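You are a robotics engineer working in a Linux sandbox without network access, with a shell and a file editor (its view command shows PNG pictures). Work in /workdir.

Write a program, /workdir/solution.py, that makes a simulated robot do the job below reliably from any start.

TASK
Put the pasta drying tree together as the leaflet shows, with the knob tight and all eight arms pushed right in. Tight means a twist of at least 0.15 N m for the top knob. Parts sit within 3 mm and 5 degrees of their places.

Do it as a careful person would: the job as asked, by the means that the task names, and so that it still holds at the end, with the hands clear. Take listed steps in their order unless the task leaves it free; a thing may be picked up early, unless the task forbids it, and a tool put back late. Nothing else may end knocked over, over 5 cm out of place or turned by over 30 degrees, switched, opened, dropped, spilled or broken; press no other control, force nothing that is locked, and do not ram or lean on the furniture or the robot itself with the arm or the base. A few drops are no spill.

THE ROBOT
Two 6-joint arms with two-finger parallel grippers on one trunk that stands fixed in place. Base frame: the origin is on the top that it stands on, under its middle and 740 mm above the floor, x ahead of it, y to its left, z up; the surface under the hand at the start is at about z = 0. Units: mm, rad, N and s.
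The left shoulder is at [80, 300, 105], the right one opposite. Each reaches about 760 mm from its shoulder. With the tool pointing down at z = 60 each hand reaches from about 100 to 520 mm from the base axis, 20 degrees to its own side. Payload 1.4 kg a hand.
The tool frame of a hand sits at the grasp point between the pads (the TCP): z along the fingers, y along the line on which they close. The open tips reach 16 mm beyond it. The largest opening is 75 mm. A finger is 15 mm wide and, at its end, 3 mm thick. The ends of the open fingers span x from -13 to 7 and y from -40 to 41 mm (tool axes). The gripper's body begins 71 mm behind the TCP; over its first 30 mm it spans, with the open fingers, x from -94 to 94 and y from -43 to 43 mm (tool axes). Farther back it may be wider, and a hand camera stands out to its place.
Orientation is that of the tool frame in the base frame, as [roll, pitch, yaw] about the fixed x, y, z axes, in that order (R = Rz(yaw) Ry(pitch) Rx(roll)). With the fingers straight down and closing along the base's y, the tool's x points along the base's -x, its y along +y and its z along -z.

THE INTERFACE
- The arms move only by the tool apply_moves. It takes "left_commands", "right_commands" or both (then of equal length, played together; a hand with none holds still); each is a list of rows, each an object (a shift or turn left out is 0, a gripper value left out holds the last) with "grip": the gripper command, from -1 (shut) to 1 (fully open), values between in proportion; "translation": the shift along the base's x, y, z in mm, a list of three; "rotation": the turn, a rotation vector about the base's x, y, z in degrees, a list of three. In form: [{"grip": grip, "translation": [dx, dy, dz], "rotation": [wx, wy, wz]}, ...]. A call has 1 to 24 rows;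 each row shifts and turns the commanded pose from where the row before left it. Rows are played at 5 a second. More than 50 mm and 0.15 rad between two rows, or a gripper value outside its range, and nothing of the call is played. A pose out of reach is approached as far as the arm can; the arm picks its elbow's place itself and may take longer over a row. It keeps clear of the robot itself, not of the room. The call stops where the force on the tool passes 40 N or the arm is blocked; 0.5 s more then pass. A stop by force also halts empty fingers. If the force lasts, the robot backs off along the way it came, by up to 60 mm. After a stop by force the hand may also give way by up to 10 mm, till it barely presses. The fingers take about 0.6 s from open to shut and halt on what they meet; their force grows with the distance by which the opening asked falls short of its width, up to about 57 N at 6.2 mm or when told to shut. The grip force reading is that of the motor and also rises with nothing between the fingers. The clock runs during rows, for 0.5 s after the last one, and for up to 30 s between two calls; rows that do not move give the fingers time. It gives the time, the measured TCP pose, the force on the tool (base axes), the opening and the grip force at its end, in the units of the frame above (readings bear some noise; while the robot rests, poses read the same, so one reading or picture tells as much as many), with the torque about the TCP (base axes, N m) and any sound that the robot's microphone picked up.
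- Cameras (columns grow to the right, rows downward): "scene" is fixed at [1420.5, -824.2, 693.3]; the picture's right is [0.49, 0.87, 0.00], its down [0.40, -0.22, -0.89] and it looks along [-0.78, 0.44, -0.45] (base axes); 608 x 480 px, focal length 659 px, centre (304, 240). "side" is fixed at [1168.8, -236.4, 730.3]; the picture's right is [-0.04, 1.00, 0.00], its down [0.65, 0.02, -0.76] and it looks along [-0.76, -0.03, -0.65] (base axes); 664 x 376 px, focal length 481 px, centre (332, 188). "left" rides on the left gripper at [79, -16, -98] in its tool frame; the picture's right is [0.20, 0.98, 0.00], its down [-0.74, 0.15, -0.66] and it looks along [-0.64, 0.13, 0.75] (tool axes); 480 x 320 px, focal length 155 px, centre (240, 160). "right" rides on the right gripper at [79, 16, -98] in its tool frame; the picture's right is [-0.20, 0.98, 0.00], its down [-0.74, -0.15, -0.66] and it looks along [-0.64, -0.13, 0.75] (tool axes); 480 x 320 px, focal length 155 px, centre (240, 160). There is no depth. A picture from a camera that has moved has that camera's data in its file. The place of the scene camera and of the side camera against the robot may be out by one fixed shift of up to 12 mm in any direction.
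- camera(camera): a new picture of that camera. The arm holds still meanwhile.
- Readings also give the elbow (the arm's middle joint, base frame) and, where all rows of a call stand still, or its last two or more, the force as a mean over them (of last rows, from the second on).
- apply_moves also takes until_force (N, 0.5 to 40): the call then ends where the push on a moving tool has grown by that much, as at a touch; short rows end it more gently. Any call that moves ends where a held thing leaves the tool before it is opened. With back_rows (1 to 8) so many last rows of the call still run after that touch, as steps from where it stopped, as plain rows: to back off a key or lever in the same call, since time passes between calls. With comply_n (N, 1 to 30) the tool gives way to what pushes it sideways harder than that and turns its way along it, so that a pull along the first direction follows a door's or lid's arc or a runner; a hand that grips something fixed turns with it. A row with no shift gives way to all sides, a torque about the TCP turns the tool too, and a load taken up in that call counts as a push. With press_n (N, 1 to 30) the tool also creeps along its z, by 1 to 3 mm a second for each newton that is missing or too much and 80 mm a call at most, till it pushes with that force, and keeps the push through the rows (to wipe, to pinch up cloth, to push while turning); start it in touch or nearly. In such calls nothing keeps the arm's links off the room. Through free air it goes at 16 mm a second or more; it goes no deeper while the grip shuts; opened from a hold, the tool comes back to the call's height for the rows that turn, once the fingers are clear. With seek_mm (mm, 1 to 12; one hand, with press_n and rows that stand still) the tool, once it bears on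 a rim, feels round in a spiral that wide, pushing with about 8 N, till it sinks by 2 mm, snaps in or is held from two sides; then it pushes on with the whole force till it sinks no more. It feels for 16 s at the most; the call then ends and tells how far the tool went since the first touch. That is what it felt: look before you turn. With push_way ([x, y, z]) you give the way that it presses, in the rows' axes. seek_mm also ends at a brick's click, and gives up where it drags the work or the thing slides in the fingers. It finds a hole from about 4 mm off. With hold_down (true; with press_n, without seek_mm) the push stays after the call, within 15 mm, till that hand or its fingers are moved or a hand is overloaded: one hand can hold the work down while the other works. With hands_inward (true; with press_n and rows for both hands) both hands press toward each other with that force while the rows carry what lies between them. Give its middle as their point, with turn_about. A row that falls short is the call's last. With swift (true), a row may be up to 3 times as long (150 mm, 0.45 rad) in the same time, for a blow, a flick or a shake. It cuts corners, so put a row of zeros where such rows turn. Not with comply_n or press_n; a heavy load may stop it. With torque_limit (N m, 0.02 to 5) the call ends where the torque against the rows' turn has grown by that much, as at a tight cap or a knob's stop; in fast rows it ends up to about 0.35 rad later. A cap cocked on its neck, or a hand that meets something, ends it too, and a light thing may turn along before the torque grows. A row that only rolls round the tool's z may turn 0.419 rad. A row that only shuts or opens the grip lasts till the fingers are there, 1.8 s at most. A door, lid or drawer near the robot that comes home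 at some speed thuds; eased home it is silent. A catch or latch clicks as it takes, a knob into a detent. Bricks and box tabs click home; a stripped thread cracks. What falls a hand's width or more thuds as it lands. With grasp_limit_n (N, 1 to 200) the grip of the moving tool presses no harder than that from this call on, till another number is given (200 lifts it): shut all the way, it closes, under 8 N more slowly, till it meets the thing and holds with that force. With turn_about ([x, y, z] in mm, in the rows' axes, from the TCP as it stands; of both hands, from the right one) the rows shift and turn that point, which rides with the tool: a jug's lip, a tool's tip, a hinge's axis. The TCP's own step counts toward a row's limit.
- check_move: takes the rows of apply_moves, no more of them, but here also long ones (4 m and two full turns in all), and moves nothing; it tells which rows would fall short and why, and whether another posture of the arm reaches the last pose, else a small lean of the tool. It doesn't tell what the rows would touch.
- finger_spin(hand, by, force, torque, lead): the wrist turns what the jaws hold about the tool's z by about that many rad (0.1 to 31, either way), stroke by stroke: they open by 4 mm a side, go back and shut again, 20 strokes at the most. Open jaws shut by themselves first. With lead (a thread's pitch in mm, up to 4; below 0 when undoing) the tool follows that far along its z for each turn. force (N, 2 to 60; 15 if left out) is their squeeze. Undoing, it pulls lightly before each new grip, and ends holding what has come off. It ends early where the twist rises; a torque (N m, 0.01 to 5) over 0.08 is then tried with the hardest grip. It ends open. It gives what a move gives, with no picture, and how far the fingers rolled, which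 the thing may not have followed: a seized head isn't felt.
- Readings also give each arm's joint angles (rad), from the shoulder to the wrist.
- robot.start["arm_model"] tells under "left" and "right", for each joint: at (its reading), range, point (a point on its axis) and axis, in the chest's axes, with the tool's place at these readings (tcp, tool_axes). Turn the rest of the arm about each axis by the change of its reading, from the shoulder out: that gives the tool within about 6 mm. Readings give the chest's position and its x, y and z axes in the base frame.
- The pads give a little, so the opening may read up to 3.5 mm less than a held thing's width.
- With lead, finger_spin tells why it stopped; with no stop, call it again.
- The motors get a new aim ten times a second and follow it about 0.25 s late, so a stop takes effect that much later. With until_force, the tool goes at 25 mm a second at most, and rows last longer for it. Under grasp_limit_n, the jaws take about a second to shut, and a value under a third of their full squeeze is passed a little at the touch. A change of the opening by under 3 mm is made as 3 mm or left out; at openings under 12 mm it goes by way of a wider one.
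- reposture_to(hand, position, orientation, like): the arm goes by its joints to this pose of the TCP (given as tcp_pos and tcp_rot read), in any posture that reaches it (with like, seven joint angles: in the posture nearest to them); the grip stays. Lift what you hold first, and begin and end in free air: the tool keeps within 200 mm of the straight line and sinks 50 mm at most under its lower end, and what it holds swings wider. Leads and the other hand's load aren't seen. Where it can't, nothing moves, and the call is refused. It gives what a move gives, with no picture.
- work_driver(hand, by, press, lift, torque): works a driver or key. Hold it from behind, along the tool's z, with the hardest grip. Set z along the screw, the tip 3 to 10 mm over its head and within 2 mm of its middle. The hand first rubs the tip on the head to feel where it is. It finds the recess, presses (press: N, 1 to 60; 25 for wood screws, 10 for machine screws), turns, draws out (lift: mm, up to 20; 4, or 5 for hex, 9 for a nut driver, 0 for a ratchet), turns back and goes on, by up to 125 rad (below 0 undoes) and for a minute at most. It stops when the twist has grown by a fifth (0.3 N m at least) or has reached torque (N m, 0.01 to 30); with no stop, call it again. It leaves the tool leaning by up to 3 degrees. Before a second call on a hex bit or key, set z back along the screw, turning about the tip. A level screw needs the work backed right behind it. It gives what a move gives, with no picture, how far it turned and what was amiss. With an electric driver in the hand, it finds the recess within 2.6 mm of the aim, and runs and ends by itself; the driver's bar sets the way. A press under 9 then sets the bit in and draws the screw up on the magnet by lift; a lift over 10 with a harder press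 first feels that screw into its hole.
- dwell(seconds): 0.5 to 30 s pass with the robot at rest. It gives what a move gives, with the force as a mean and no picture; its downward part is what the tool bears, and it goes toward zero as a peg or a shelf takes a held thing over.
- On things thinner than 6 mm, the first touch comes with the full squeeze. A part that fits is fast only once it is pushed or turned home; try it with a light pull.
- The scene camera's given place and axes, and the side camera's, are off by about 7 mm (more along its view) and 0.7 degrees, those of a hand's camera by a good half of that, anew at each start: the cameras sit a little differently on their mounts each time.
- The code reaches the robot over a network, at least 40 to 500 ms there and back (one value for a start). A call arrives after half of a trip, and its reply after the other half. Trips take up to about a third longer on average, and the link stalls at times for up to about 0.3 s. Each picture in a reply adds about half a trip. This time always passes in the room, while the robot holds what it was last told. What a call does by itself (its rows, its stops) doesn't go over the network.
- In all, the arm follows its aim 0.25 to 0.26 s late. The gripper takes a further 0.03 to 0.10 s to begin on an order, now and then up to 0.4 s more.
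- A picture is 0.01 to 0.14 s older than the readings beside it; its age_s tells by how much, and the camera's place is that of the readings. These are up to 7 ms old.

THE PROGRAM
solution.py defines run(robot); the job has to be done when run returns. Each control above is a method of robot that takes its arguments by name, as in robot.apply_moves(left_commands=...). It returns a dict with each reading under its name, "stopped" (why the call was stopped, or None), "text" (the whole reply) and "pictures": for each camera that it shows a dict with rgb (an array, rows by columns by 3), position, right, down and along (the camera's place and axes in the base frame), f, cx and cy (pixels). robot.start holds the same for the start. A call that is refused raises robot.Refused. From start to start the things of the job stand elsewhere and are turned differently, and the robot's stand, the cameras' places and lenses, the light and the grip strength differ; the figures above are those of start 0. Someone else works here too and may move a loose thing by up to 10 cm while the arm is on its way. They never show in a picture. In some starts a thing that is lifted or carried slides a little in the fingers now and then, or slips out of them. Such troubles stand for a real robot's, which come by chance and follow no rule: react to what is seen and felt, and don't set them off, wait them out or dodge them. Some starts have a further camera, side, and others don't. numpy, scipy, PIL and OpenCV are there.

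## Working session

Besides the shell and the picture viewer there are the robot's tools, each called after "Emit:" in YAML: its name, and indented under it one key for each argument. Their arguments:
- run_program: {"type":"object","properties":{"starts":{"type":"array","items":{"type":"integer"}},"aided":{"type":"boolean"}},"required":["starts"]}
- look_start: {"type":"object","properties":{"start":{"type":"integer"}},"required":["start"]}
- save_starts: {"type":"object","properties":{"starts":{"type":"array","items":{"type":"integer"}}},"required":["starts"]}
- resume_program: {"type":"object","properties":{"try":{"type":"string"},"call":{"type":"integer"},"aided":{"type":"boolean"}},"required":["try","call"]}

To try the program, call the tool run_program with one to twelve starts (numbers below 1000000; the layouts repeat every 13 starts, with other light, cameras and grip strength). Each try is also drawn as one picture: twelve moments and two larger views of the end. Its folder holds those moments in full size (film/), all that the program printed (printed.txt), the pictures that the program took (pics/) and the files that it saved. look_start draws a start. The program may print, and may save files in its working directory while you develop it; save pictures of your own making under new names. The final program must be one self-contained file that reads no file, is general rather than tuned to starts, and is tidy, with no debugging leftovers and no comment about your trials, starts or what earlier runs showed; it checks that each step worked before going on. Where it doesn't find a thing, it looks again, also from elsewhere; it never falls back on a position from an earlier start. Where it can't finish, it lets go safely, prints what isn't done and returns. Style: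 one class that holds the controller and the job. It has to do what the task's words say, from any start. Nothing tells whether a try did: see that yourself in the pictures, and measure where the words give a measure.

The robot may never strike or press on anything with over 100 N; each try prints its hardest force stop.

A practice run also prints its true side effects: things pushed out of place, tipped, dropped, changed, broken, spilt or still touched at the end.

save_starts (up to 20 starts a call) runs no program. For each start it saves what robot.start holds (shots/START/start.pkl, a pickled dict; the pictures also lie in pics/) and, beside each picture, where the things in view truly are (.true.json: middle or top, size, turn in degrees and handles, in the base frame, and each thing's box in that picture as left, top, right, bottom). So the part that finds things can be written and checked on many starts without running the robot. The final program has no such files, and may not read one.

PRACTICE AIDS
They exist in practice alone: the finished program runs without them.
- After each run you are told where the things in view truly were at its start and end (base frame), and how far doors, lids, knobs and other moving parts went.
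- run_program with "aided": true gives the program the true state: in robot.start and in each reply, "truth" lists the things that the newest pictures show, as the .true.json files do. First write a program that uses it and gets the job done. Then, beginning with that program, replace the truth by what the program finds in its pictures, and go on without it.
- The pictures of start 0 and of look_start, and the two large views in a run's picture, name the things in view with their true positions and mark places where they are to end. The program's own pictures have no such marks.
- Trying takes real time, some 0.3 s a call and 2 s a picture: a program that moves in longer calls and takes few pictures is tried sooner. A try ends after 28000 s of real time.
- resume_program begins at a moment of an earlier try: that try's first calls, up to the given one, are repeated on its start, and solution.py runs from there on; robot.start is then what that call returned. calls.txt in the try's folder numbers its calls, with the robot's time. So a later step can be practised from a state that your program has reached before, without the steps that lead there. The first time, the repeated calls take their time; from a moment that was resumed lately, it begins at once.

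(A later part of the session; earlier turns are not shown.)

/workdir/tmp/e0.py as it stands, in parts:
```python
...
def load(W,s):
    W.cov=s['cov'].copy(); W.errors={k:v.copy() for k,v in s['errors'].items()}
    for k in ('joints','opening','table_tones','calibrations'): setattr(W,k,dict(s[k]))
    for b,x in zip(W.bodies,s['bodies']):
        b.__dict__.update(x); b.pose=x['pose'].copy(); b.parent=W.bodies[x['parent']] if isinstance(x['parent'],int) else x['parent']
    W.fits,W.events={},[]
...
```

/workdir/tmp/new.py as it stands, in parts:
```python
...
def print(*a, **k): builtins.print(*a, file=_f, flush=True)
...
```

```bash
cd /workdir && for i in $(seq 40); do pgrep -f tmp/fake.py >/dev/null || break; sleep 5; done; cat tmp/fake_out.txt | tail -15; cat tmp/fake.py | head -30; grep -c ' #D' solution.py; cp -r src bak/src_048; cp solution.py bak/solution_048_final.py; md5sum solution.py
```

```text
== 4 cpu 115 robot 1634 site 290 -115 0[] | lower foot:r 4.0 | upper foot:r 4.2 | unwatched upper foot | post:r 4.3 | pale hub:l 16.0/10.5 | pale hub:r 0.5 | collar:r 6.1 | dark hub:r 5.9 | knob:r 3.4 | first turn 11 | TIGHTEN left 23 -10.9 | TIGHTEN right 20 -13.5 | arc 20 | Pp1<4 13 | dowel:l 5.8 | Pp3<5 11 | dowel:l 7.3 | Pp2<0 8 | dowel:r 6.1 | Pp0<2 8 | dowel:r 7.7 | Pd1<6 8 | dowel:l 5.7 | Pd3<7 8 | dowel:l 5.9 | Pd2<1 6 | dowel:r 5.6 | Pd0<3 6 | dowel:r 6.0 | cr | cr
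"""Kinematic dry run: real survey pictures replayed, then perfect motion and sight."""
import sys,os,time,pickle,traceback
exec(open('/workdir/tools_dev.py').read())
exec(compile(''.join(open(f'/workdir/src/{f}.py').read() for f in ('control','job','knob','arms')),'asm','exec'))
def surveyed(s):
    L=load(f'031_start{s}' if s!=4 else '011_start4')
    class R: start=L['start']; Refused=KeyError
    d=Fake(R); W=d.world; c=f'/workdir/tmp/map{s}.npz'
    for cam in W.cameras:
        p=W.develop(cam,L['start']['pictures'][cam]); W.see(cam,p)
        if cam not in HANDS: d.room.note(cam,p)
    for sh in sorted(L['shots'][:-10],key=lambda sh:sh['cam'] in HANDS)+L['shots'][-10:]:
        p=replay(W,sh); W.see(sh['cam'],p)
        if sh['cam'] not in HANDS or any(sh is x for x in L['shots'][-10:]): d.room.note(sh['cam'],p)
    d.room.remap(); d.explored=True
    if s==6: W.lay(W.part['knob'],shift(-146,61),sigmas(1,1))
    for h in HANDS: d.aim[h]=fk(h,W.joints[h])
    return d
class Fake(Assembler):
    TRIES=2
    t=0; verbose=False; least=99
    def say(self,*a):
        if self.verbose or a[0] in ('FETCH','FAILURE','site','TIGHTEN','arc','first turn','PAIR') : self.out.append(a)
        if self.verbose: print('[%.0f]'%self.t,*a,flush=True)
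    def true(self,n): return ''
    def truth_in(self,*a): return ''
    def call(self,name,**k): return self.reply
    def play(self,hand,commands,vetted=True):
        self.t+=0.2*len(commands)+0.8*np.ceil(len(commands)/24)
        self.world.joints[hand]=commands[-1]; self.aim[hand]=fk(hand,commands[-1])
0
7c2c3e1a32176cf4052c9e60d95a87fa  solution.py
```

Emit:
run_program:
  starts: [98,105,107,108,109,112,113,114,115,119]
  aided: false

```text
start 98: the program ran to its end; ended at 2353 s after 1104 calls; force stops 0; side effects: none; picture: runs/048_start98/film.png
truly, at the start (base frame, mm): lower cross foot middle [275.0, -326.0, 15.0], turned 51.0 degrees; upper cross foot middle [322.0, -97.0, 15.0], turned -121.0 degrees; pasta tree post middle [437.0, -324.0, 14.0], turned 147.0 degrees; pale hub middle [586.0, -190.0, 13.0], turned 31.0 degrees; drying arm middle [642.0, -375.0, 18.0], turned 146.0 degrees; drying arm middle [616.0, -358.0, 18.0], turned 146.0 degrees; drying arm middle [589.0, -340.0, 18.0], turned 146.0 degrees; drying arm middle [562.0, -322.0, 18.0], turned 146.0 degrees; dark hub middle [690.0, -505.0, 13.0], turned -110.0 degrees; drying arm middle [240.0, 6.0, 18.0], turned 123.0 degrees; drying arm middle [222.0, 33.0, 18.0], turned 123.0 degrees; drying arm middle [205.0, 60.0, 18.0], turned 123.0 degrees; drying arm middle [188.0, 87.0, 18.0], turned 123.0 degrees; spacer collar middle [47.0, -74.0, 15.0], turned 118.0 degrees; top knob middle [120.0, 169.0, 18.0], turned -82.0 degrees; dowel rest middle [603.0, -349.0, 8.0], turned -124.0 degrees
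truly, at the end (base frame, mm): lower cross foot middle [382.0, -117.0, 15.0], turned 58.0 degrees; upper cross foot middle [382.0, -117.0, 15.0], turned 148.0 degrees; pasta tree post middle [382.0, -117.0, 152.0], turned -122.0 degrees; pale hub middle [382.0, -117.0, 223.0], turned 58.0 degrees; drying arm middle [404.0, -212.0, 275.0], turned 8.0 degrees; drying arm middle [363.0, -22.0, 275.0], turned -167.0 degrees; drying arm middle [300.0, -66.0, 219.0], turned 60.0 degrees; drying arm middle [465.0, -169.0, 219.0], turned 53.0 degrees; dark hub middle [382.0, -117.0, 279.0], turned -77.0 degrees; drying arm middle [333.0, -201.0, 219.0], turned 136.0 degrees; drying arm middle [477.0, -97.0, 275.0], turned -74.0 degrees; drying arm middle [288.0, -139.0, 275.0], turned 101.0 degrees; drying arm middle [434.0, -35.0, 219.0], turned 152.0 degrees; spacer collar middle [382.0, -117.0, 251.0], turned -8.0 degrees; top knob middle [382.0, -117.0, 309.0], turned -136.0 degrees; leaflet middle [383.0, -708.0, 133.0], turned 136.0 degrees

start 105: the program ran to its end; ended at 2438 s after 1244 calls; force stops 0; side effects: none; picture: runs/048_start105/film.png
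truly, at the start (base frame, mm): lower cross foot middle [453.0, -194.0, 15.0], turned -29.0 degrees; upper cross foot middle [218.0, 49.0, 15.0], turned -135.0 degrees; pasta tree post middle [546.0, -340.0, 14.0], turned 134.0 degrees; pale hub middle [341.0, -339.0, 13.0], turned -82.0 degrees; drying arm middle [675.0, -442.0, 18.0], turned 168.0 degrees; drying arm middle [644.0, -435.0, 18.0], turned 168.0 degrees; drying arm middle [613.0, -429.0, 18.0], turned 168.0 degrees; drying arm middle [581.0, -422.0, 18.0], turned 168.0 degrees; dark hub middle [563.0, -647.0, 13.0], turned -68.0 degrees; drying arm middle [144.0, 76.0, 18.0], turned 137.0 degrees; drying arm middle [121.0, 98.0, 18.0], turned 137.0 degrees; drying arm middle [98.0, 120.0, 18.0], turned 137.0 degrees; drying arm middle [74.0, 142.0, 18.0], turned 137.0 degrees; spacer collar middle [271.0, -99.0, 15.0], turned -134.0 degrees; top knob middle [1.0, 196.0, 18.0], turned 59.0 degrees; dowel rest middle [629.0, -432.0, 8.0], turned -102.0 degrees
truly, at the end (base frame, mm): lower cross foot middle [418.0, -166.0, 15.0], turned -48.0 degrees; upper cross foot middle [418.0, -166.0, 15.0], turned -137.0 degrees; pasta tree post middle [418.0, -166.0, 152.0], turned -138.0 degrees; pale hub middle [418.0, -166.0, 223.0], turned -48.0 degrees; drying arm middle [426.0, -69.0, 276.0], turned 170.0 degrees; drying arm middle [412.0, -263.0, 275.0], turned 176.0 degrees; drying arm middle [486.0, -236.0, 219.0], turned -136.0 degrees; drying arm middle [355.0, -91.0, 219.0], turned -138.0 degrees; dark hub middle [418.0, -166.0, 279.0], turned -3.0 degrees; drying arm middle [489.0, -99.0, 219.0], turned 148.0 degrees; drying arm middle [321.0, -161.0, 275.0], turned -98.0 degrees; drying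 arm middle [346.0, -231.0, 219.0], turned -34.0 degrees; drying arm middle [515.0, -174.0, 275.0], turned 81.0 degrees; spacer collar middle [419.0, -165.0, 251.0], turned 171.0 degrees; top knob middle [418.0, -166.0, 309.0], turned -12.0 degrees; leaflet middle [373.0, -714.0, 133.0], turned 144.0 degrees

start 107: the program ran to its end; ended at 2202 s after 1023 calls; force stops 0; side effects: none; picture: runs/048_start107/film.png
truly, at the start (base frame, mm): lower cross foot middle [392.0, -301.0, 15.0], turned 78.0 degrees; upper cross foot middle [130.0, -145.0, 15.0], turned 129.0 degrees; pasta tree post middle [532.0, -355.0, 14.0], turned 131.0 degrees; pale hub middle [550.0, -455.0, 13.0], turned 141.0 degrees; drying arm middle [703.0, -411.0, 18.0], turned 140.0 degrees; drying arm middle [679.0, -390.0, 18.0], turned 140.0 degrees; drying arm middle [655.0, -369.0, 18.0], turned 140.0 degrees; drying arm middle [630.0, -349.0, 18.0], turned 140.0 degrees; dark hub middle [502.0, -559.0, 13.0], turned 147.0 degrees; drying arm middle [228.0, 17.0, 18.0], turned 126.0 degrees; drying arm middle [209.0, 43.0, 18.0], turned 126.0 degrees; drying arm middle [191.0, 69.0, 18.0], turned 126.0 degrees; drying arm middle [172.0, 94.0, 18.0], turned 126.0 degrees; spacer collar middle [424.0, -38.0, 15.0], turned 12.0 degrees; top knob middle [69.0, 130.0, 18.0], turned 41.0 degrees; dowel rest middle [667.0, -380.0, 8.0], turned -130.0 degrees
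truly, at the end (base frame, mm): lower cross foot middle [427.0, -190.0, 15.0], turned 44.0 degrees; upper cross foot middle [427.0, -189.0, 15.0], turned -46.0 degrees; pasta tree post middle [427.0, -190.0, 152.0], turned -137.0 degrees; pale hub middle [428.0, -190.0, 223.0], turned -137.0 degrees; drying arm middle [501.0, -126.0, 219.0], turned 132.0 degrees; drying arm middle [363.0, -117.0, 219.0], turned 46.0 degrees; drying arm middle [494.0, -262.0, 219.0], turned -122.0 degrees; drying arm middle [525.0, -192.0, 276.0], turned 85.0 degrees; dark hub middle [428.0, -190.0, 279.0], turned 178.0 degrees; drying arm middle [356.0, -256.0, 219.0], turned 119.0 degrees; drying arm middle [425.0, -287.0, 275.0], turned -2.0 degrees; drying arm middle [432.0, -93.0, 276.0], turned -167.0 degrees; drying arm middle [330.0, -190.0, 275.0], turned -94.0 degrees; spacer collar middle [428.0, -190.0, 251.0], turned -10.0 degrees; top knob middle [427.0, -190.0, 309.0], turned -42.0 degrees; leaflet middle [318.0, -703.0, 133.0], turned 135.0 degrees

start 108: the program ran to its end; ended at 2050 s after 993 calls; force stops 0; side effects: none; picture: runs/048_start108/film.png
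truly, at the start (base frame, mm): lower cross foot middle [258.0, -188.0, 15.0], turned 29.0 degrees; upper cross foot middle [237.0, -33.0, 15.0], turned -169.0 degrees; pasta tree post middle [213.0, -524.0, 14.0], turned 80.0 degrees; pale hub middle [210.0, -359.0, 13.0], turned -81.0 degrees; drying arm middle [286.0, -733.0, 18.0], turned 102.0 degrees; drying arm middle [280.0, -701.0, 18.0], turned 102.0 degrees; drying arm middle [273.0, -670.0, 18.0], turned 102.0 degrees; drying arm middle [266.0, -639.0, 18.0], turned 102.0 degrees; dark hub middle [138.0, -751.0, 13.0], turned -150.0 degrees; drying arm middle [276.0, 57.0, 18.0], turned 95.0 degrees; drying arm middle [273.0, 89.0, 18.0], turned 95.0 degrees; drying arm middle [270.0, 121.0, 18.0], turned 95.0 degrees; drying arm middle [267.0, 153.0, 18.0], turned 95.0 degrees; spacer collar middle [104.0, 97.0, 15.0], turned 165.0 degrees; top knob middle [311.0, 218.0, 18.0], turned 149.0 degrees; dowel rest middle [272.0, 104.0, 8.0], turned -175.0 degrees
truly, at the end (base frame, mm): lower cross foot middle [289.0, -116.0, 15.0], turned -3.0 degrees; upper cross foot middle [289.0, -116.0, 15.0], turned -93.0 degrees; pasta tree post middle [289.0, -116.0, 152.0], turned -3.0 degrees; pale hub middle [289.0, -116.0, 223.0], turned -3.0 degrees; drying arm middle [354.0, -188.0, 276.0], turned 37.0 degrees; drying arm middle [283.0, -213.0, 219.0], turned 172.0 degrees; drying arm middle [224.0, -43.0, 275.0], turned -134.0 degrees; drying arm middle [192.0, -109.0, 219.0], turned 86.0 degrees; dark hub middle [289.0, -116.0, 279.0], turned -48.0 degrees; drying arm middle [387.0, -119.0, 219.0], turned 102.0 degrees; drying arm middle [292.0, -18.0, 219.0], turned -167.0 degrees; drying arm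 middle [216.0, -179.0, 275.0], turned -53.0 degrees; drying arm middle [363.0, -52.0, 275.0], turned 135.0 degrees; spacer collar middle [289.0, -116.0, 251.0], turned 67.0 degrees; top knob middle [289.0, -116.0, 309.0], turned 165.0 degrees

start 109: the program ran to its end; ended at 2100 s after 1020 calls; force stops 0; side effects: none; picture: runs/048_start109/film.png
truly, at the start (base frame, mm): lower cross foot middle [159.0, -134.0, 15.0], turned 69.0 degrees; upper cross foot middle [387.0, -218.0, 15.0], turned 129.0 degrees; pasta tree post middle [480.0, -370.0, 14.0], turned 138.0 degrees; pale hub middle [291.0, -331.0, 13.0], turned 162.0 degrees; drying arm middle [711.0, -409.0, 18.0], turned 155.0 degrees; drying arm middle [682.0, -396.0, 18.0], turned 155.0 degrees; drying arm middle [653.0, -382.0, 18.0], turned 155.0 degrees; drying arm middle [624.0, -369.0, 18.0], turned 155.0 degrees; dark hub middle [527.0, -455.0, 13.0], turned 129.0 degrees; drying arm middle [187.0, 98.0, 18.0], turned 160.0 degrees; drying arm middle [156.0, 109.0, 18.0], turned 160.0 degrees; drying arm middle [126.0, 120.0, 18.0], turned 160.0 degrees; drying arm middle [96.0, 131.0, 18.0], turned 160.0 degrees; spacer collar middle [259.0, -200.0, 15.0], turned -31.0 degrees; top knob middle [-44.0, 142.0, 18.0], turned 1.0 degrees; leaflet middle [283.0, -582.0, 133.0], turned 136.0 degrees
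truly, at the end (base frame, mm): lower cross foot middle [302.0, -76.0, 15.0], turned 10.0 degrees; upper cross foot middle [302.0, -76.0, 15.0], turned -80.0 degrees; pasta tree post middle [302.0, -76.0, 152.0], turned 10.0 degrees; pale hub middle [302.0, -76.0, 223.0], turned 100.0 degrees; drying arm middle [222.0, -20.0, 275.0], turned 68.0 degrees; drying arm middle [381.0, -132.0, 275.0], turned -127.0 degrees; drying arm middle [285.0, 20.0, 219.0], turned -170.0 degrees; drying arm middle [320.0, -172.0, 219.0], turned -171.0 degrees; dark hub middle [301.0, -76.0, 279.0], turned -125.0 degrees; drying arm middle [206.0, -96.0, 219.0], turned -79.0 degrees; drying arm middle [356.0, 4.0, 275.0], turned 160.0 degrees; drying arm middle [397.0, -57.0, 219.0], turned -63.0 degrees; drying arm middle [243.0, -154.0, 275.0], turned 129.0 degrees; spacer collar middle [301.0, -76.0, 251.0], turned -108.0 degrees; top knob middle [302.0, -76.0, 309.0], turned 177.0 degrees; leaflet middle [283.0, -582.0, 133.0], turned 136.0 degrees

start 112: the program ran to its end; ended at 1906 s after 1005 calls; force stops 0; side effects: none; picture: runs/048_start112/film.png
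truly, at the start (base frame, mm): lower cross foot middle [248.0, -430.0, 15.0], turned -5.0 degrees; upper cross foot middle [268.0, -98.0, 15.0], turned -128.0 degrees; pasta tree post middle [239.0, -550.0, 14.0], turned 90.0 degrees; pale hub middle [195.0, -791.0, 13.0], turned -20.0 degrees; drying arm middle [310.0, -722.0, 18.0], turned 84.0 degrees; drying arm middle [313.0, -691.0, 18.0], turned 84.0 degrees; drying arm middle [316.0, -659.0, 18.0], turned 84.0 degrees; drying arm middle [320.0, -627.0, 18.0], turned 84.0 degrees; dark hub middle [85.0, -714.0, 13.0], turned -92.0 degrees; drying arm middle [293.0, 43.0, 18.0], turned 93.0 degrees; drying arm middle [292.0, 75.0, 18.0], turned 93.0 degrees; drying arm middle [290.0, 107.0, 18.0], turned 93.0 degrees; drying arm middle [289.0, 139.0, 18.0], turned 93.0 degrees; spacer collar middle [210.0, -280.0, 15.0], turned -161.0 degrees; top knob middle [91.0, 145.0, 18.0], turned -81.0 degrees; dowel rest middle [291.0, 90.0, 8.0], turned -177.0 degrees
truly, at the end (base frame, mm): lower cross foot middle [354.0, -135.0, 15.0], turned 43.0 degrees; upper cross foot middle [355.0, -135.0, 15.0], turned 133.0 degrees; pasta tree post middle [354.0, -135.0, 152.0], turned -47.0 degrees; pale hub middle [354.0, -135.0, 223.0], turned 133.0 degrees; drying arm middle [359.0, -38.0, 275.0], turned -179.0 degrees; drying arm middle [451.0, -140.0, 276.0], turned 85.0 degrees; drying arm middle [350.0, -232.0, 275.0], turned -7.0 degrees; drying arm middle [420.0, -207.0, 219.0], turned 38.0 degrees; dark hub middle [354.0, -135.0, 279.0], turned -2.0 degrees; drying arm middle [283.0, -201.0, 219.0], turned -49.0 degrees; drying arm middle [286.0, -66.0, 219.0], turned -121.0 degrees; drying arm middle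 [257.0, -135.0, 275.0], turned -103.0 degrees; drying arm middle [426.0, -69.0, 219.0], turned 137.0 degrees; spacer collar middle [355.0, -135.0, 251.0], turned -32.0 degrees; top knob middle [354.0, -135.0, 309.0], turned -153.0 degrees

start 113: the program ran to its end; ended at 1969 s after 1024 calls; force stops 0; side effects: none; picture: runs/048_start113/film.png
truly, at the start (base frame, mm): lower cross foot middle [276.0, -209.0, 15.0], turned 128.0 degrees; upper cross foot middle [223.0, -43.0, 15.0], turned -177.0 degrees; pasta tree post middle [249.0, -535.0, 14.0], turned 93.0 degrees; pale hub middle [57.0, -655.0, 13.0], turned 137.0 degrees; drying arm middle [273.0, -705.0, 18.0], turned 106.0 degrees; drying arm middle [264.0, -674.0, 18.0], turned 106.0 degrees; drying arm middle [255.0, -643.0, 18.0], turned 106.0 degrees; drying arm middle [246.0, -613.0, 18.0], turned 106.0 degrees; dark hub middle [206.0, -441.0, 13.0], turned -51.0 degrees; drying arm middle [285.0, 33.0, 18.0], turned 71.0 degrees; drying arm middle [295.0, 64.0, 18.0], turned 71.0 degrees; drying arm middle [306.0, 94.0, 18.0], turned 71.0 degrees; drying arm middle [316.0, 124.0, 18.0], turned 71.0 degrees; spacer collar middle [75.0, 51.0, 15.0], turned 22.0 degrees; top knob middle [124.0, 190.0, 18.0], turned 4.0 degrees; dowel rest middle [300.0, 78.0, 8.0], turned 161.0 degrees
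truly, at the end (base frame, mm): lower cross foot middle [291.0, -136.0, 15.0], turned -167.0 degrees; upper cross foot middle [291.0, -136.0, 15.0], turned 103.0 degrees; pasta tree post middle [291.0, -136.0, 152.0], turned -77.0 degrees; pale hub middle [291.0, -136.0, 223.0], turned -78.0 degrees; drying arm middle [209.0, -83.0, 275.0], turned 71.0 degrees; drying arm middle [372.0, -189.0, 275.0], turned 55.0 degrees; drying arm middle [308.0, -232.0, 219.0], turned 174.0 degrees; dark hub middle [291.0, -136.0, 279.0], turned -33.0 degrees; drying arm middle [386.0, -116.0, 219.0], turned 106.0 degrees; drying arm middle [196.0, -155.0, 219.0], turned -80.0 degrees; drying arm middle [346.0, -55.0, 275.0], turned 147.0 degrees; drying arm middle [239.0, -218.0, 275.0], turned -36.0 degrees; spacer collar middle [292.0, -136.0, 251.0], turned -113.0 degrees; top knob middle [291.0, -136.0, 309.0], turned -84.0 degrees; dowel rest middle [259.0, -655.0, 8.0], turned -164.0 degrees

start 114: the program ran to its end; ended at 2274 s after 983 calls; force stops 0; side effects: none; picture: runs/048_start114/film.png
truly, at the start (base frame, mm): lower cross foot middle [321.0, -165.0, 15.0], turned 42.0 degrees; upper cross foot middle [207.0, -52.0, 15.0], turned -111.0 degrees; pasta tree post middle [498.0, -334.0, 14.0], turned 129.0 degrees; pale hub middle [427.0, -262.0, 13.0], turned 176.0 degrees; drying arm middle [737.0, -423.0, 18.0], turned 149.0 degrees; drying arm middle [709.0, -407.0, 18.0], turned 149.0 degrees; drying arm middle [682.0, -390.0, 18.0], turned 149.0 degrees; drying arm middle [654.0, -374.0, 18.0], turned 149.0 degrees; dark hub middle [588.0, -515.0, 13.0], turned -64.0 degrees; drying arm middle [190.0, 103.0, 18.0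], turned 138.0 degrees; drying arm middle [167.0, 125.0, 18.0], turned 138.0 degrees; drying arm middle [143.0, 146.0, 18.0], turned 138.0 degrees; drying arm middle [119.0, 168.0, 18.0], turned 138.0 degrees; spacer collar middle [99.0, -8.0, 15.0], turned -31.0 degrees; top knob middle [-51.0, 122.0, 18.0], turned -76.0 degrees; leaflet middle [358.0, -617.0, 133.0], turned 130.0 degrees
truly, at the end (base frame, mm): lower cross foot middle [297.0, -101.0, 15.0], turned 73.0 degrees; upper cross foot middle [297.0, -101.0, 15.0], turned 163.0 degrees; pasta tree post middle [297.0, -101.0, 152.0], turned -107.0 degrees; pale hub middle [297.0, -100.0, 223.0], turned 164.0 degrees; drying arm middle [343.0, -186.0, 276.0], turned -152.0 degrees; drying arm middle [250.0, -16.0, 275.0], turned -164.0 degrees; drying arm middle [391.0, -126.0, 219.0], turned -91.0 degrees; drying arm middle [325.0, -7.0, 219.0], turned 163.0 degrees; dark hub middle [297.0, -101.0, 279.0], turned 28.0 degrees; drying arm middle [267.0, -194.0, 219.0], turned 146.0 degrees; drying arm middle [203.0, -77.0, 219.0], turned -108.0 degrees; drying arm middle [213.0, -149.0, 275.0], turned -64.0 degrees; drying arm middle [382.0, -53.0, 275.0], turned 133.0 degrees; spacer collar middle [297.0, -101.0, 251.0], turned -141.0 degrees; top knob middle [297.0, -101.0, 309.0], turned 151.0 degrees; leaflet middle [358.0, -617.0, 133.0], turned 130.0 degrees

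start 115: the program ran to its end; ended at 3668 s after 1391 calls; force stops 0; side effects: none; picture: runs/048_start115/film.png
truly, at the start (base frame, mm): lower cross foot middle [429.0, -132.0, 15.0], turned 138.0 degrees; upper cross foot middle [245.0, -229.0, 15.0], turned 36.0 degrees; pasta tree post middle [520.0, -358.0, 14.0], turned 127.0 degrees; pale hub middle [379.0, -335.0, 13.0], turned -47.0 degrees; drying arm middle [711.0, -489.0, 18.0], turned 117.0 degrees; drying arm middle [697.0, -460.0, 18.0], turned 117.0 degrees; drying arm middle [682.0, -432.0, 18.0], turned 117.0 degrees; drying arm middle [668.0, -403.0, 18.0], turned 117.0 degrees; dark hub middle [602.0, -642.0, 13.0], turned 57.0 degrees; drying arm middle [200.0, 62.0, 18.0], turned 116.0 degrees; drying arm middle [186.0, 91.0, 18.0], turned 116.0 degrees; drying arm middle [172.0, 119.0, 18.0], turned 116.0 degrees; drying arm middle [158.0, 148.0, 18.0], turned 116.0 degrees; spacer collar middle [128.0, -167.0, 15.0], turned 131.0 degrees; top knob middle [-96.0, 53.0, 18.0], turned 80.0 degrees; dowel rest middle [179.0, 104.0, 8.0], turned -154.0 degrees
truly, at the end (base frame, mm): lower cross foot middle [272.0, -101.0, 15.0], turned 170.0 degrees; upper cross foot middle [272.0, -101.0, 15.0], turned 80.0 degrees; pasta tree post middle [272.0, -101.0, 152.0], turned -100.0 degrees; pale hub middle [272.0, -101.0, 223.0], turned 80.0 degrees; drying arm middle [711.0, -489.0, 18.0], turned 116.0 degrees; drying arm middle [696.0, -460.0, 18.0], turned 116.0 degrees; drying arm middle [682.0, -432.0, 18.0], turned 116.0 degrees; drying arm middle [290.0, -5.0, 219.0], turned 171.0 degrees; dark hub middle [272.0, -101.0, 279.0], turned 124.0 degrees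; drying arm middle [368.0, -115.0, 219.0], turned 80.0 degrees; drying arm middle [257.0, -197.0, 219.0], turned -12.0 degrees; drying arm middle [352.0, -46.0, 275.0], turned -54.0 degrees; spacer collar middle [273.0, -101.0, 251.0], turned 161.0 degrees; top knob middle [272.0, -101.0, 309.0], turned 147.0 degrees; leaflet middle [360.0, -663.0, 133.0], turned 137.0 degrees
Not done: push in arm 6, push in arm 7, push in arm 8, check the arms. At the last try there is no way to grasp the dowel.

start 119: the program ran to its end; ended at 2221 s after 1131 calls; force stops 0; side effects: none; picture: runs/048_start119/film.png
truly, at the start (base frame, mm): lower cross foot middle [414.0, -303.0, 15.0], turned -148.0 degrees; upper cross foot middle [302.0, -120.0, 15.0], turned -38.0 degrees; pasta tree post middle [482.0, -373.0, 14.0], turned 130.0 degrees; pale hub middle [473.0, -527.0, 13.0], turned -131.0 degrees; drying arm middle [693.0, -433.0, 18.0], turned 148.0 degrees; drying arm middle [666.0, -416.0, 18.0], turned 148.0 degrees; drying arm middle [638.0, -399.0, 18.0], turned 148.0 degrees; drying arm middle [611.0, -382.0, 18.0], turned 148.0 degrees; dark hub middle [554.0, -598.0, 13.0], turned 165.0 degrees; drying arm middle [212.0, 57.0, 18.0], turned 149.0 degrees; drying arm middle [185.0, 74.0, 18.0], turned 149.0 degrees; drying arm middle [157.0, 90.0, 18.0], turned 149.0 degrees; drying arm middle [130.0, 107.0, 18.0], turned 149.0 degrees; spacer collar middle [144.0, -168.0, 15.0], turned 134.0 degrees; top knob middle [23.0, 139.0, 18.0], turned -42.0 degrees; dowel rest middle [653.0, -408.0, 8.0], turned -122.0 degrees
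truly, at the end (base frame, mm): lower cross foot middle [396.0, -89.0, 15.0], turned 148.0 degrees; upper cross foot middle [396.0, -89.0, 15.0], turned 58.0 degrees; pasta tree post middle [396.0, -89.0, 152.0], turned -122.0 degrees; pale hub middle [396.0, -89.0, 223.0], turned -32.0 degrees; drying arm middle [375.0, 6.0, 276.0], turned 169.0 degrees; drying arm middle [478.0, -143.0, 219.0], turned -126.0 degrees; drying arm middle [420.0, -183.0, 276.0], turned -166.0 degrees; drying arm middle [314.0, -38.0, 219.0], turned 62.0 degrees; dark hub middle [396.0, -89.0, 279.0], turned -167.0 degrees; drying arm middle [448.0, -7.0, 219.0], turned 152.0 degrees; drying arm middle [343.0, -171.0, 219.0], turned -35.0 degrees; drying arm middle [302.0, -112.0, 275.0], turned -79.0 degrees; drying arm middle [492.0, -70.0, 275.0], turned -75.0 degrees; spacer collar middle [396.0, -90.0, 251.0], turned 41.0 degrees; top knob middle [396.0, -89.0, 309.0], turned -173.0 degrees; leaflet middle [371.0, -711.0, 133.0], turned 145.0 degrees
```

```bash
cd /workdir; md5sum solution.py bak/solution_048_final.py; for d in runs/048_*; do echo "$d: $(cat $d/printed.txt | head -3)"; done
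cat > tmp/v2.py <<'E'
import numpy as np
E={98:((382,-117),(382,-117),[(404,-212,275),(363,-22,275),(300,-66,219),(465,-169,219),(333,-201,219),(477,-97,275),(288,-139,275),(434,-35,219)],58,-77),
105:((418,-166),(418,-166),[(426,-69,276),(412,-263,275),(486,-236,219),(355,-91,219),(489,-99,219),(321,-161,275),(346,-231,219),(515,-174,275)],-48,-3),
107:((428,-190),(428,-190),[(501,-126,219),(363,-117,219),(494,-262,219),(525,-192,276),(356,-256,219),(425,-287,275),(432,-93,276),(330,-190,275)],-137,178),
108:((289,-116),(289,-116),[(354,-188,276),(283,-213,219),(224,-43,275),(192,-109,219),(387,-119,219),(292,-18,219),(216,-179,275),(363,-52,275)],-3,-48),
109:((302,-76),(301,-76),[(222,-20,275),(381,-132,275),(285,20,219),(320,-172,219),(206,-96,219),(356,4,275),(397,-57,219),(243,-154,275)],100,-125),
112:((354,-135),(354,-135),[(359,-38,275),(451,-140,276),(350,-232,275),(420,-207,219),(283,-201,219),(286,-66,219),(257,-135,275),(426,-69,219)],133,-2),
113:((291,-136),(291,-136),[(209,-83,275),(372,-189,275),(308,-232,219),(386,-116,219),(196,-155,219),(346,-55,275),(239,-218,275)],-78,-33),
114:((297,-100),(297,-101),[(343,-186,276),(250,-16,275),(391,-126,219),(325,-7,219),(267,-194,219),(203,-77,219),(213,-149,275),(382,-53,275)],164,28),
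119:((396,-89),(396,-89),[(375,6,276),(478,-143,219),(420,-183,276),(314,-38,219),(448,-7,219),(343,-171,219),(302,-112,275),(492,-70,275)],-32,-167)}
for s,(p,d,A,yp,yd) in E.items():
    A=np.array(A,float); c=np.where(A[:,2:]>250,d,p); v=A[:,:2]-c
    az=np.degrees(np.arctan2(v[:,1],v[:,0]))-np.where(A[:,2]>250,yd,yp)
    print(s,len(A),np.hypot(*v.T).round(1),((az+45)%90-45).round(0))
E
python3 tmp/v2.py; ls runs/048_start115 runs/048_start113/film
```

```text
7c2c3e1a32176cf4052c9e60d95a87fa  solution.py
7c2c3e1a32176cf4052c9e60d95a87fa  bak/solution_048_final.py
runs/048_start105: 
runs/048_start107: 
runs/048_start108: 
runs/048_start109: 
runs/048_start112: 
runs/048_start113: 
runs/048_start114: 
runs/048_start115: Not done: push in arm 6, push in arm 7, push in arm 8, check the arms. At the last try there is no way to grasp the dowel.
runs/048_start119: 
runs/048_start98: 
98 8 [97.5 96.9 96.6 97.9 97.2 97.1 96.5 97.1] [ 0. -2.  0. -0.  2. -1.  0. -0.]
105 8 [97.3 97.2 97.6 97.9 97.6 97.1 97.  97.3] [-2. -1.  2. -2.  1.  0.  0. -2.]
107 8 [97.1 97.7 97.7 97.  97.7 97.  97.1 98. ] [-2. -1. -0.  1. -0.  0. -0.  2.]
108 8 [97.  97.2 97.7 97.3 98.  98.  96.4 97.8] [ 0. -1. -0. -1.  1.  1. -1. -1.]
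109 8 [96.8 97.7 97.5 97.7 98.1 97.1 96.9 97.2] [-0.  0.  0.  1.  2.  0.  1. -2.]
112 8 [97.1 97.1 97.1 97.7 96.9 96.9 97.  97.7] [-1. -1. -0. -0. -0.  2.  2. -0.]
113 7 [97.6 96.8 97.5 97.1 96.9 97.9 97.1] [ 0. -0. -2. -0. -1. -1.  1.]
114 8 [96.6 97.1 97.5 97.1 98.7 96.8 96.7 97.6] [ 0.  1.  1. -1. -2.  2.  2.  1.]
119 8 [97.3 98.2 97.  96.6 97.1 97.6 96.8 97.9] [-1. -1.  1.  0. -0. -1.  1. -2.]
runs/048_start113/film:
00_0s.png
01_47s.png
02_129s.png
03_190s.png
04_317s.png
05_496s.png
06_768s.png
07_1000s.png
08_1253s.png
09_1469s.png
10_1657s.png
11_1969s.png

runs/048_start115:
calls.txt
film
film.png
pics
printed.txt
solution.py
```

View /workdir/runs/048_start115/film.png

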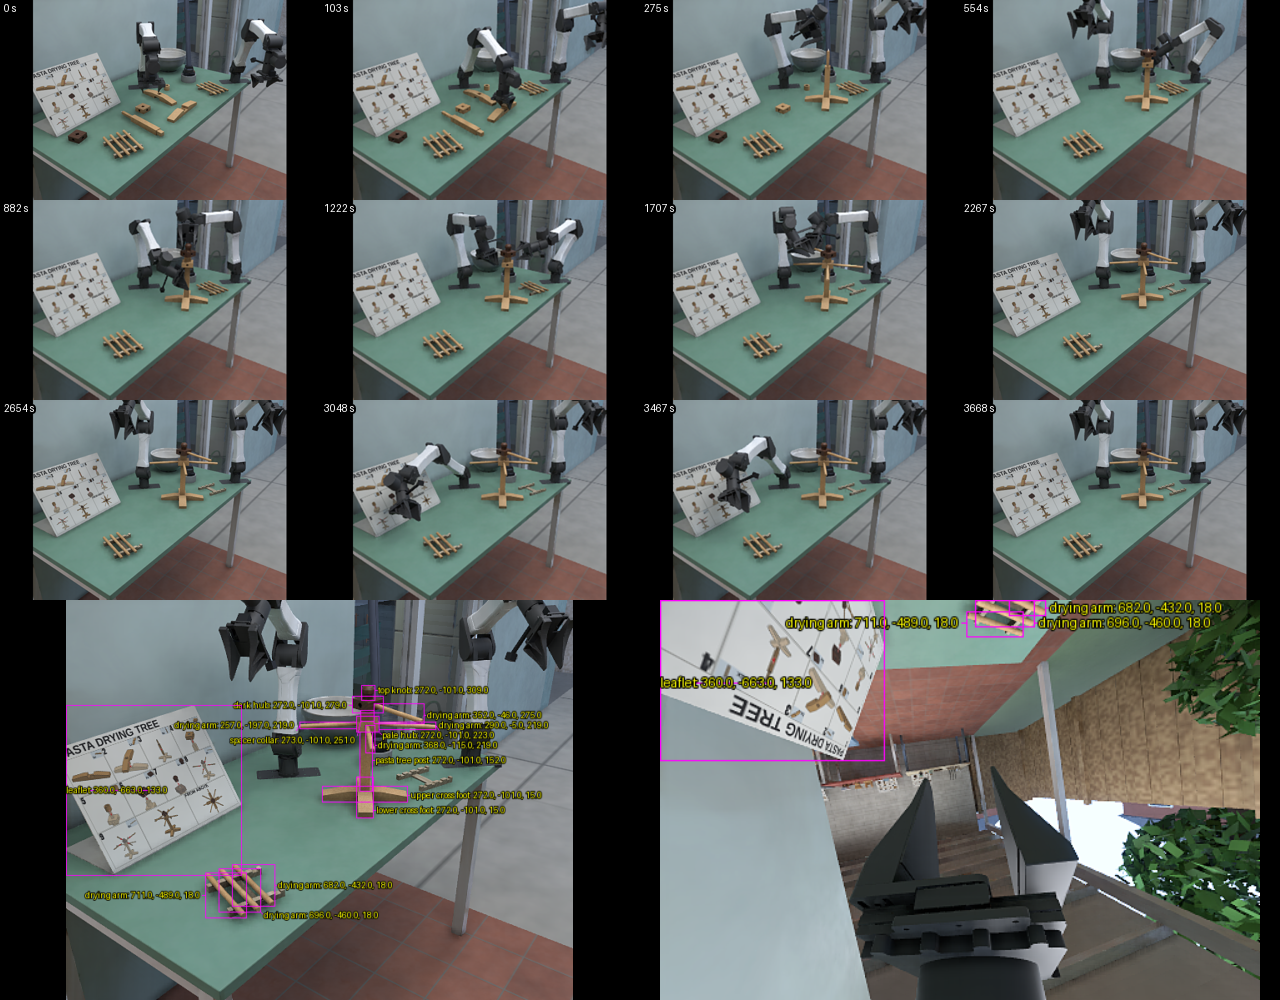

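View /workdir/runs/048_start113/film.png

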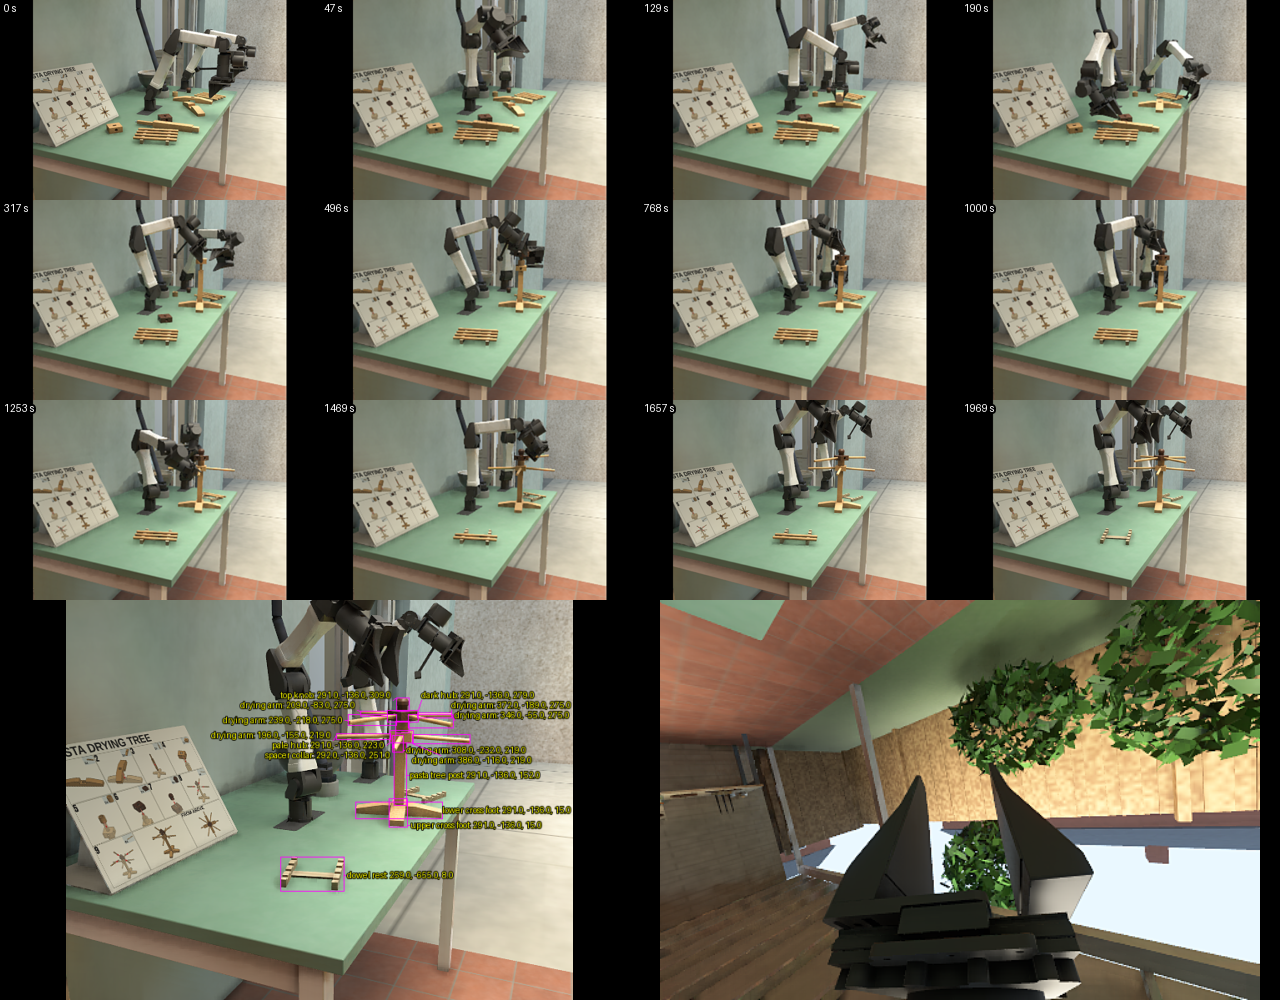

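```bash
cd /workdir; ls runs/048_start113/pics | wc -l; ls runs/048_start113/pics | tail -30; tail -45 runs/048_start113/calls.txt | cut -c1-150 | grep -n camera; cat tmp/rep.py | head -50
```

```text
640
957_left.json
957_left.png
961_right.json
961_right.png
962_left.json
962_left.png
967_right.json
967_right.png
968_left.json
968_left.png
973_right.json
973_right.png
974_left.json
974_left.png
979_right.json
979_right.png
980_left.json
980_left.png
983_right.json
983_right.png
984_left.json
984_left.png
989_right.json
989_right.png
992_right.json
992_right.png
996_right.json
996_right.png
998_right.json
998_right.png
5:984 1899.2 s camera
6:985 1899.5 s camera
11:990 1906.3 s camera
12:991 1906.6 s camera
15:994 1910.7 s camera
16:995 1911.0 s camera
19:998 1914.6 s camera
21:1000 1917.7 s camera
24:1003 1921.1 s camera
27:1006 1923.3 s camera
32:1011 1937.9 s camera
35:1014 1940.9 s camera
38:1017 1945.3 s camera
41:1020 1953.3 s camera
"""exact offline replay of a dev run from a checkpoint: d=replayer(run,ck,upto[,source]); d.assemble() raises Stop at call upto"""
exec(open('/workdir/tools_dev.py').read())
import glob
class Stop(BaseException): pass
class Tape:
    Refused=KeyError
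    def __init__(s,run,n,upto):
        s.run=run; L=pickle.load(open(f'/workdir/runs/{run}/log.pkl','rb')); s.start=L['start']; s.log={k:(name,r) for k,name,r in L['log']}; s.shots={x['n']:x for x in L['shots']}; s.n=n; s.upto=upto; s.args={}
        s.files=sorted((f for f in glob.glob(f'/workdir/runs/{run}/pics/*.png') if '/000_' not in f),key=lambda f:int(f.split('/')[-1].split('_')[0])); s.order={x['n']:i for i,x in enumerate(L['shots'])}
        s.lines={int(l.split()[1]):l for l in open(f'/workdir/runs/{run}/log.txt') if l.startswith('  | ')}
    def __getattr__(s,name):
        if name.startswith('__'): raise AttributeError(name)
        def f(**kw):
            s.n+=1; s.args[s.n]=kw
            if s.n>s.upto or s.log[s.n][0]!=name: raise Stop((s.n,name,s.log.get(s.n,[0])[0]))
            r=dict(s.log[s.n][1],text=s.lines.get(s.n,''))
            if name=='camera': r['pictures']={kw['camera']:dict(s.shots[s.n],rgb=cv2.imread(s.files[s.order[s.n]])[...,::-1].copy())}
            return r
        return f
def replayer(run,ck,upto,source=None):
    exec(compile(open(source or f'/workdir/runs/{run}/solution.py').read().replace("open('log.txt', 'w')","sys.stdout"),source or f'/workdir/runs/{run}/solution.py','exec'),globals())
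    tape=Tape(run,ck,upto); d=Dev(tape); d.checkpoint=lambda n:None; d.tape=tape
    if ck: d.restore(f'/workdir/runs/{run}/ck_{ck}.pkl'); d.reply=tape.log[max(k for k in tape.log if k<=ck and tape.log[k][0] in ('apply_moves','dwell'))][1]
    return d
```

```bash
cd /workdir; cat > tmp/v3.py <<'E'
import glob, json, cv2, numpy as np
fs=sorted(glob.glob('runs/048_start113/pics/*.png'),key=lambda f:int(f.split('/')[-1].split('_')[0]))[-12:]
tiles=[]
for f in fs:
    im=cv2.resize(cv2.imread(f),(480,320)); j=json.load(open(f[:-4]+'.json'))
    cv2.putText(im,f.split('/')[-1],(4,14),0,0.5,(0,255,255),1); tiles.append(im)
    print(f, j.get('position'))
cv2.imwrite('tmp/m113.png',np.vstack([np.hstack(tiles[i:i+3]) for i in range(0,12,3)]))
E
python3 tmp/v3.py
```

```text
runs/048_start113/pics/1051_right.png [250.1, -152.4, 339.4]
runs/048_start113/pics/1052_left.png [438.5, -40.5, 353.4]
runs/048_start113/pics/1055_right.png [211.9, -171.8, 378.7]
runs/048_start113/pics/1056_left.png [438.2, -40.5, 353.1]
runs/048_start113/pics/1059_right.png [250.6, -225.6, 386.0]
runs/048_start113/pics/1061_right.png [261.9, -248.3, 410.7]
runs/048_start113/pics/1064_right.png [331.3, -193.9, 425.1]
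runs/048_start113/pics/1067_right.png [279.2, -194.5, 439.0]
runs/048_start113/pics/1073_right.png [215.9, -40.6, 431.9]
runs/048_start113/pics/1076_right.png [155.3, 13.8, 438.1]
runs/048_start113/pics/1079_right.png [200.2, -188.8, 398.3]
runs/048_start113/pics/1082_left.png [219.8, -83.6, 427.3]
```

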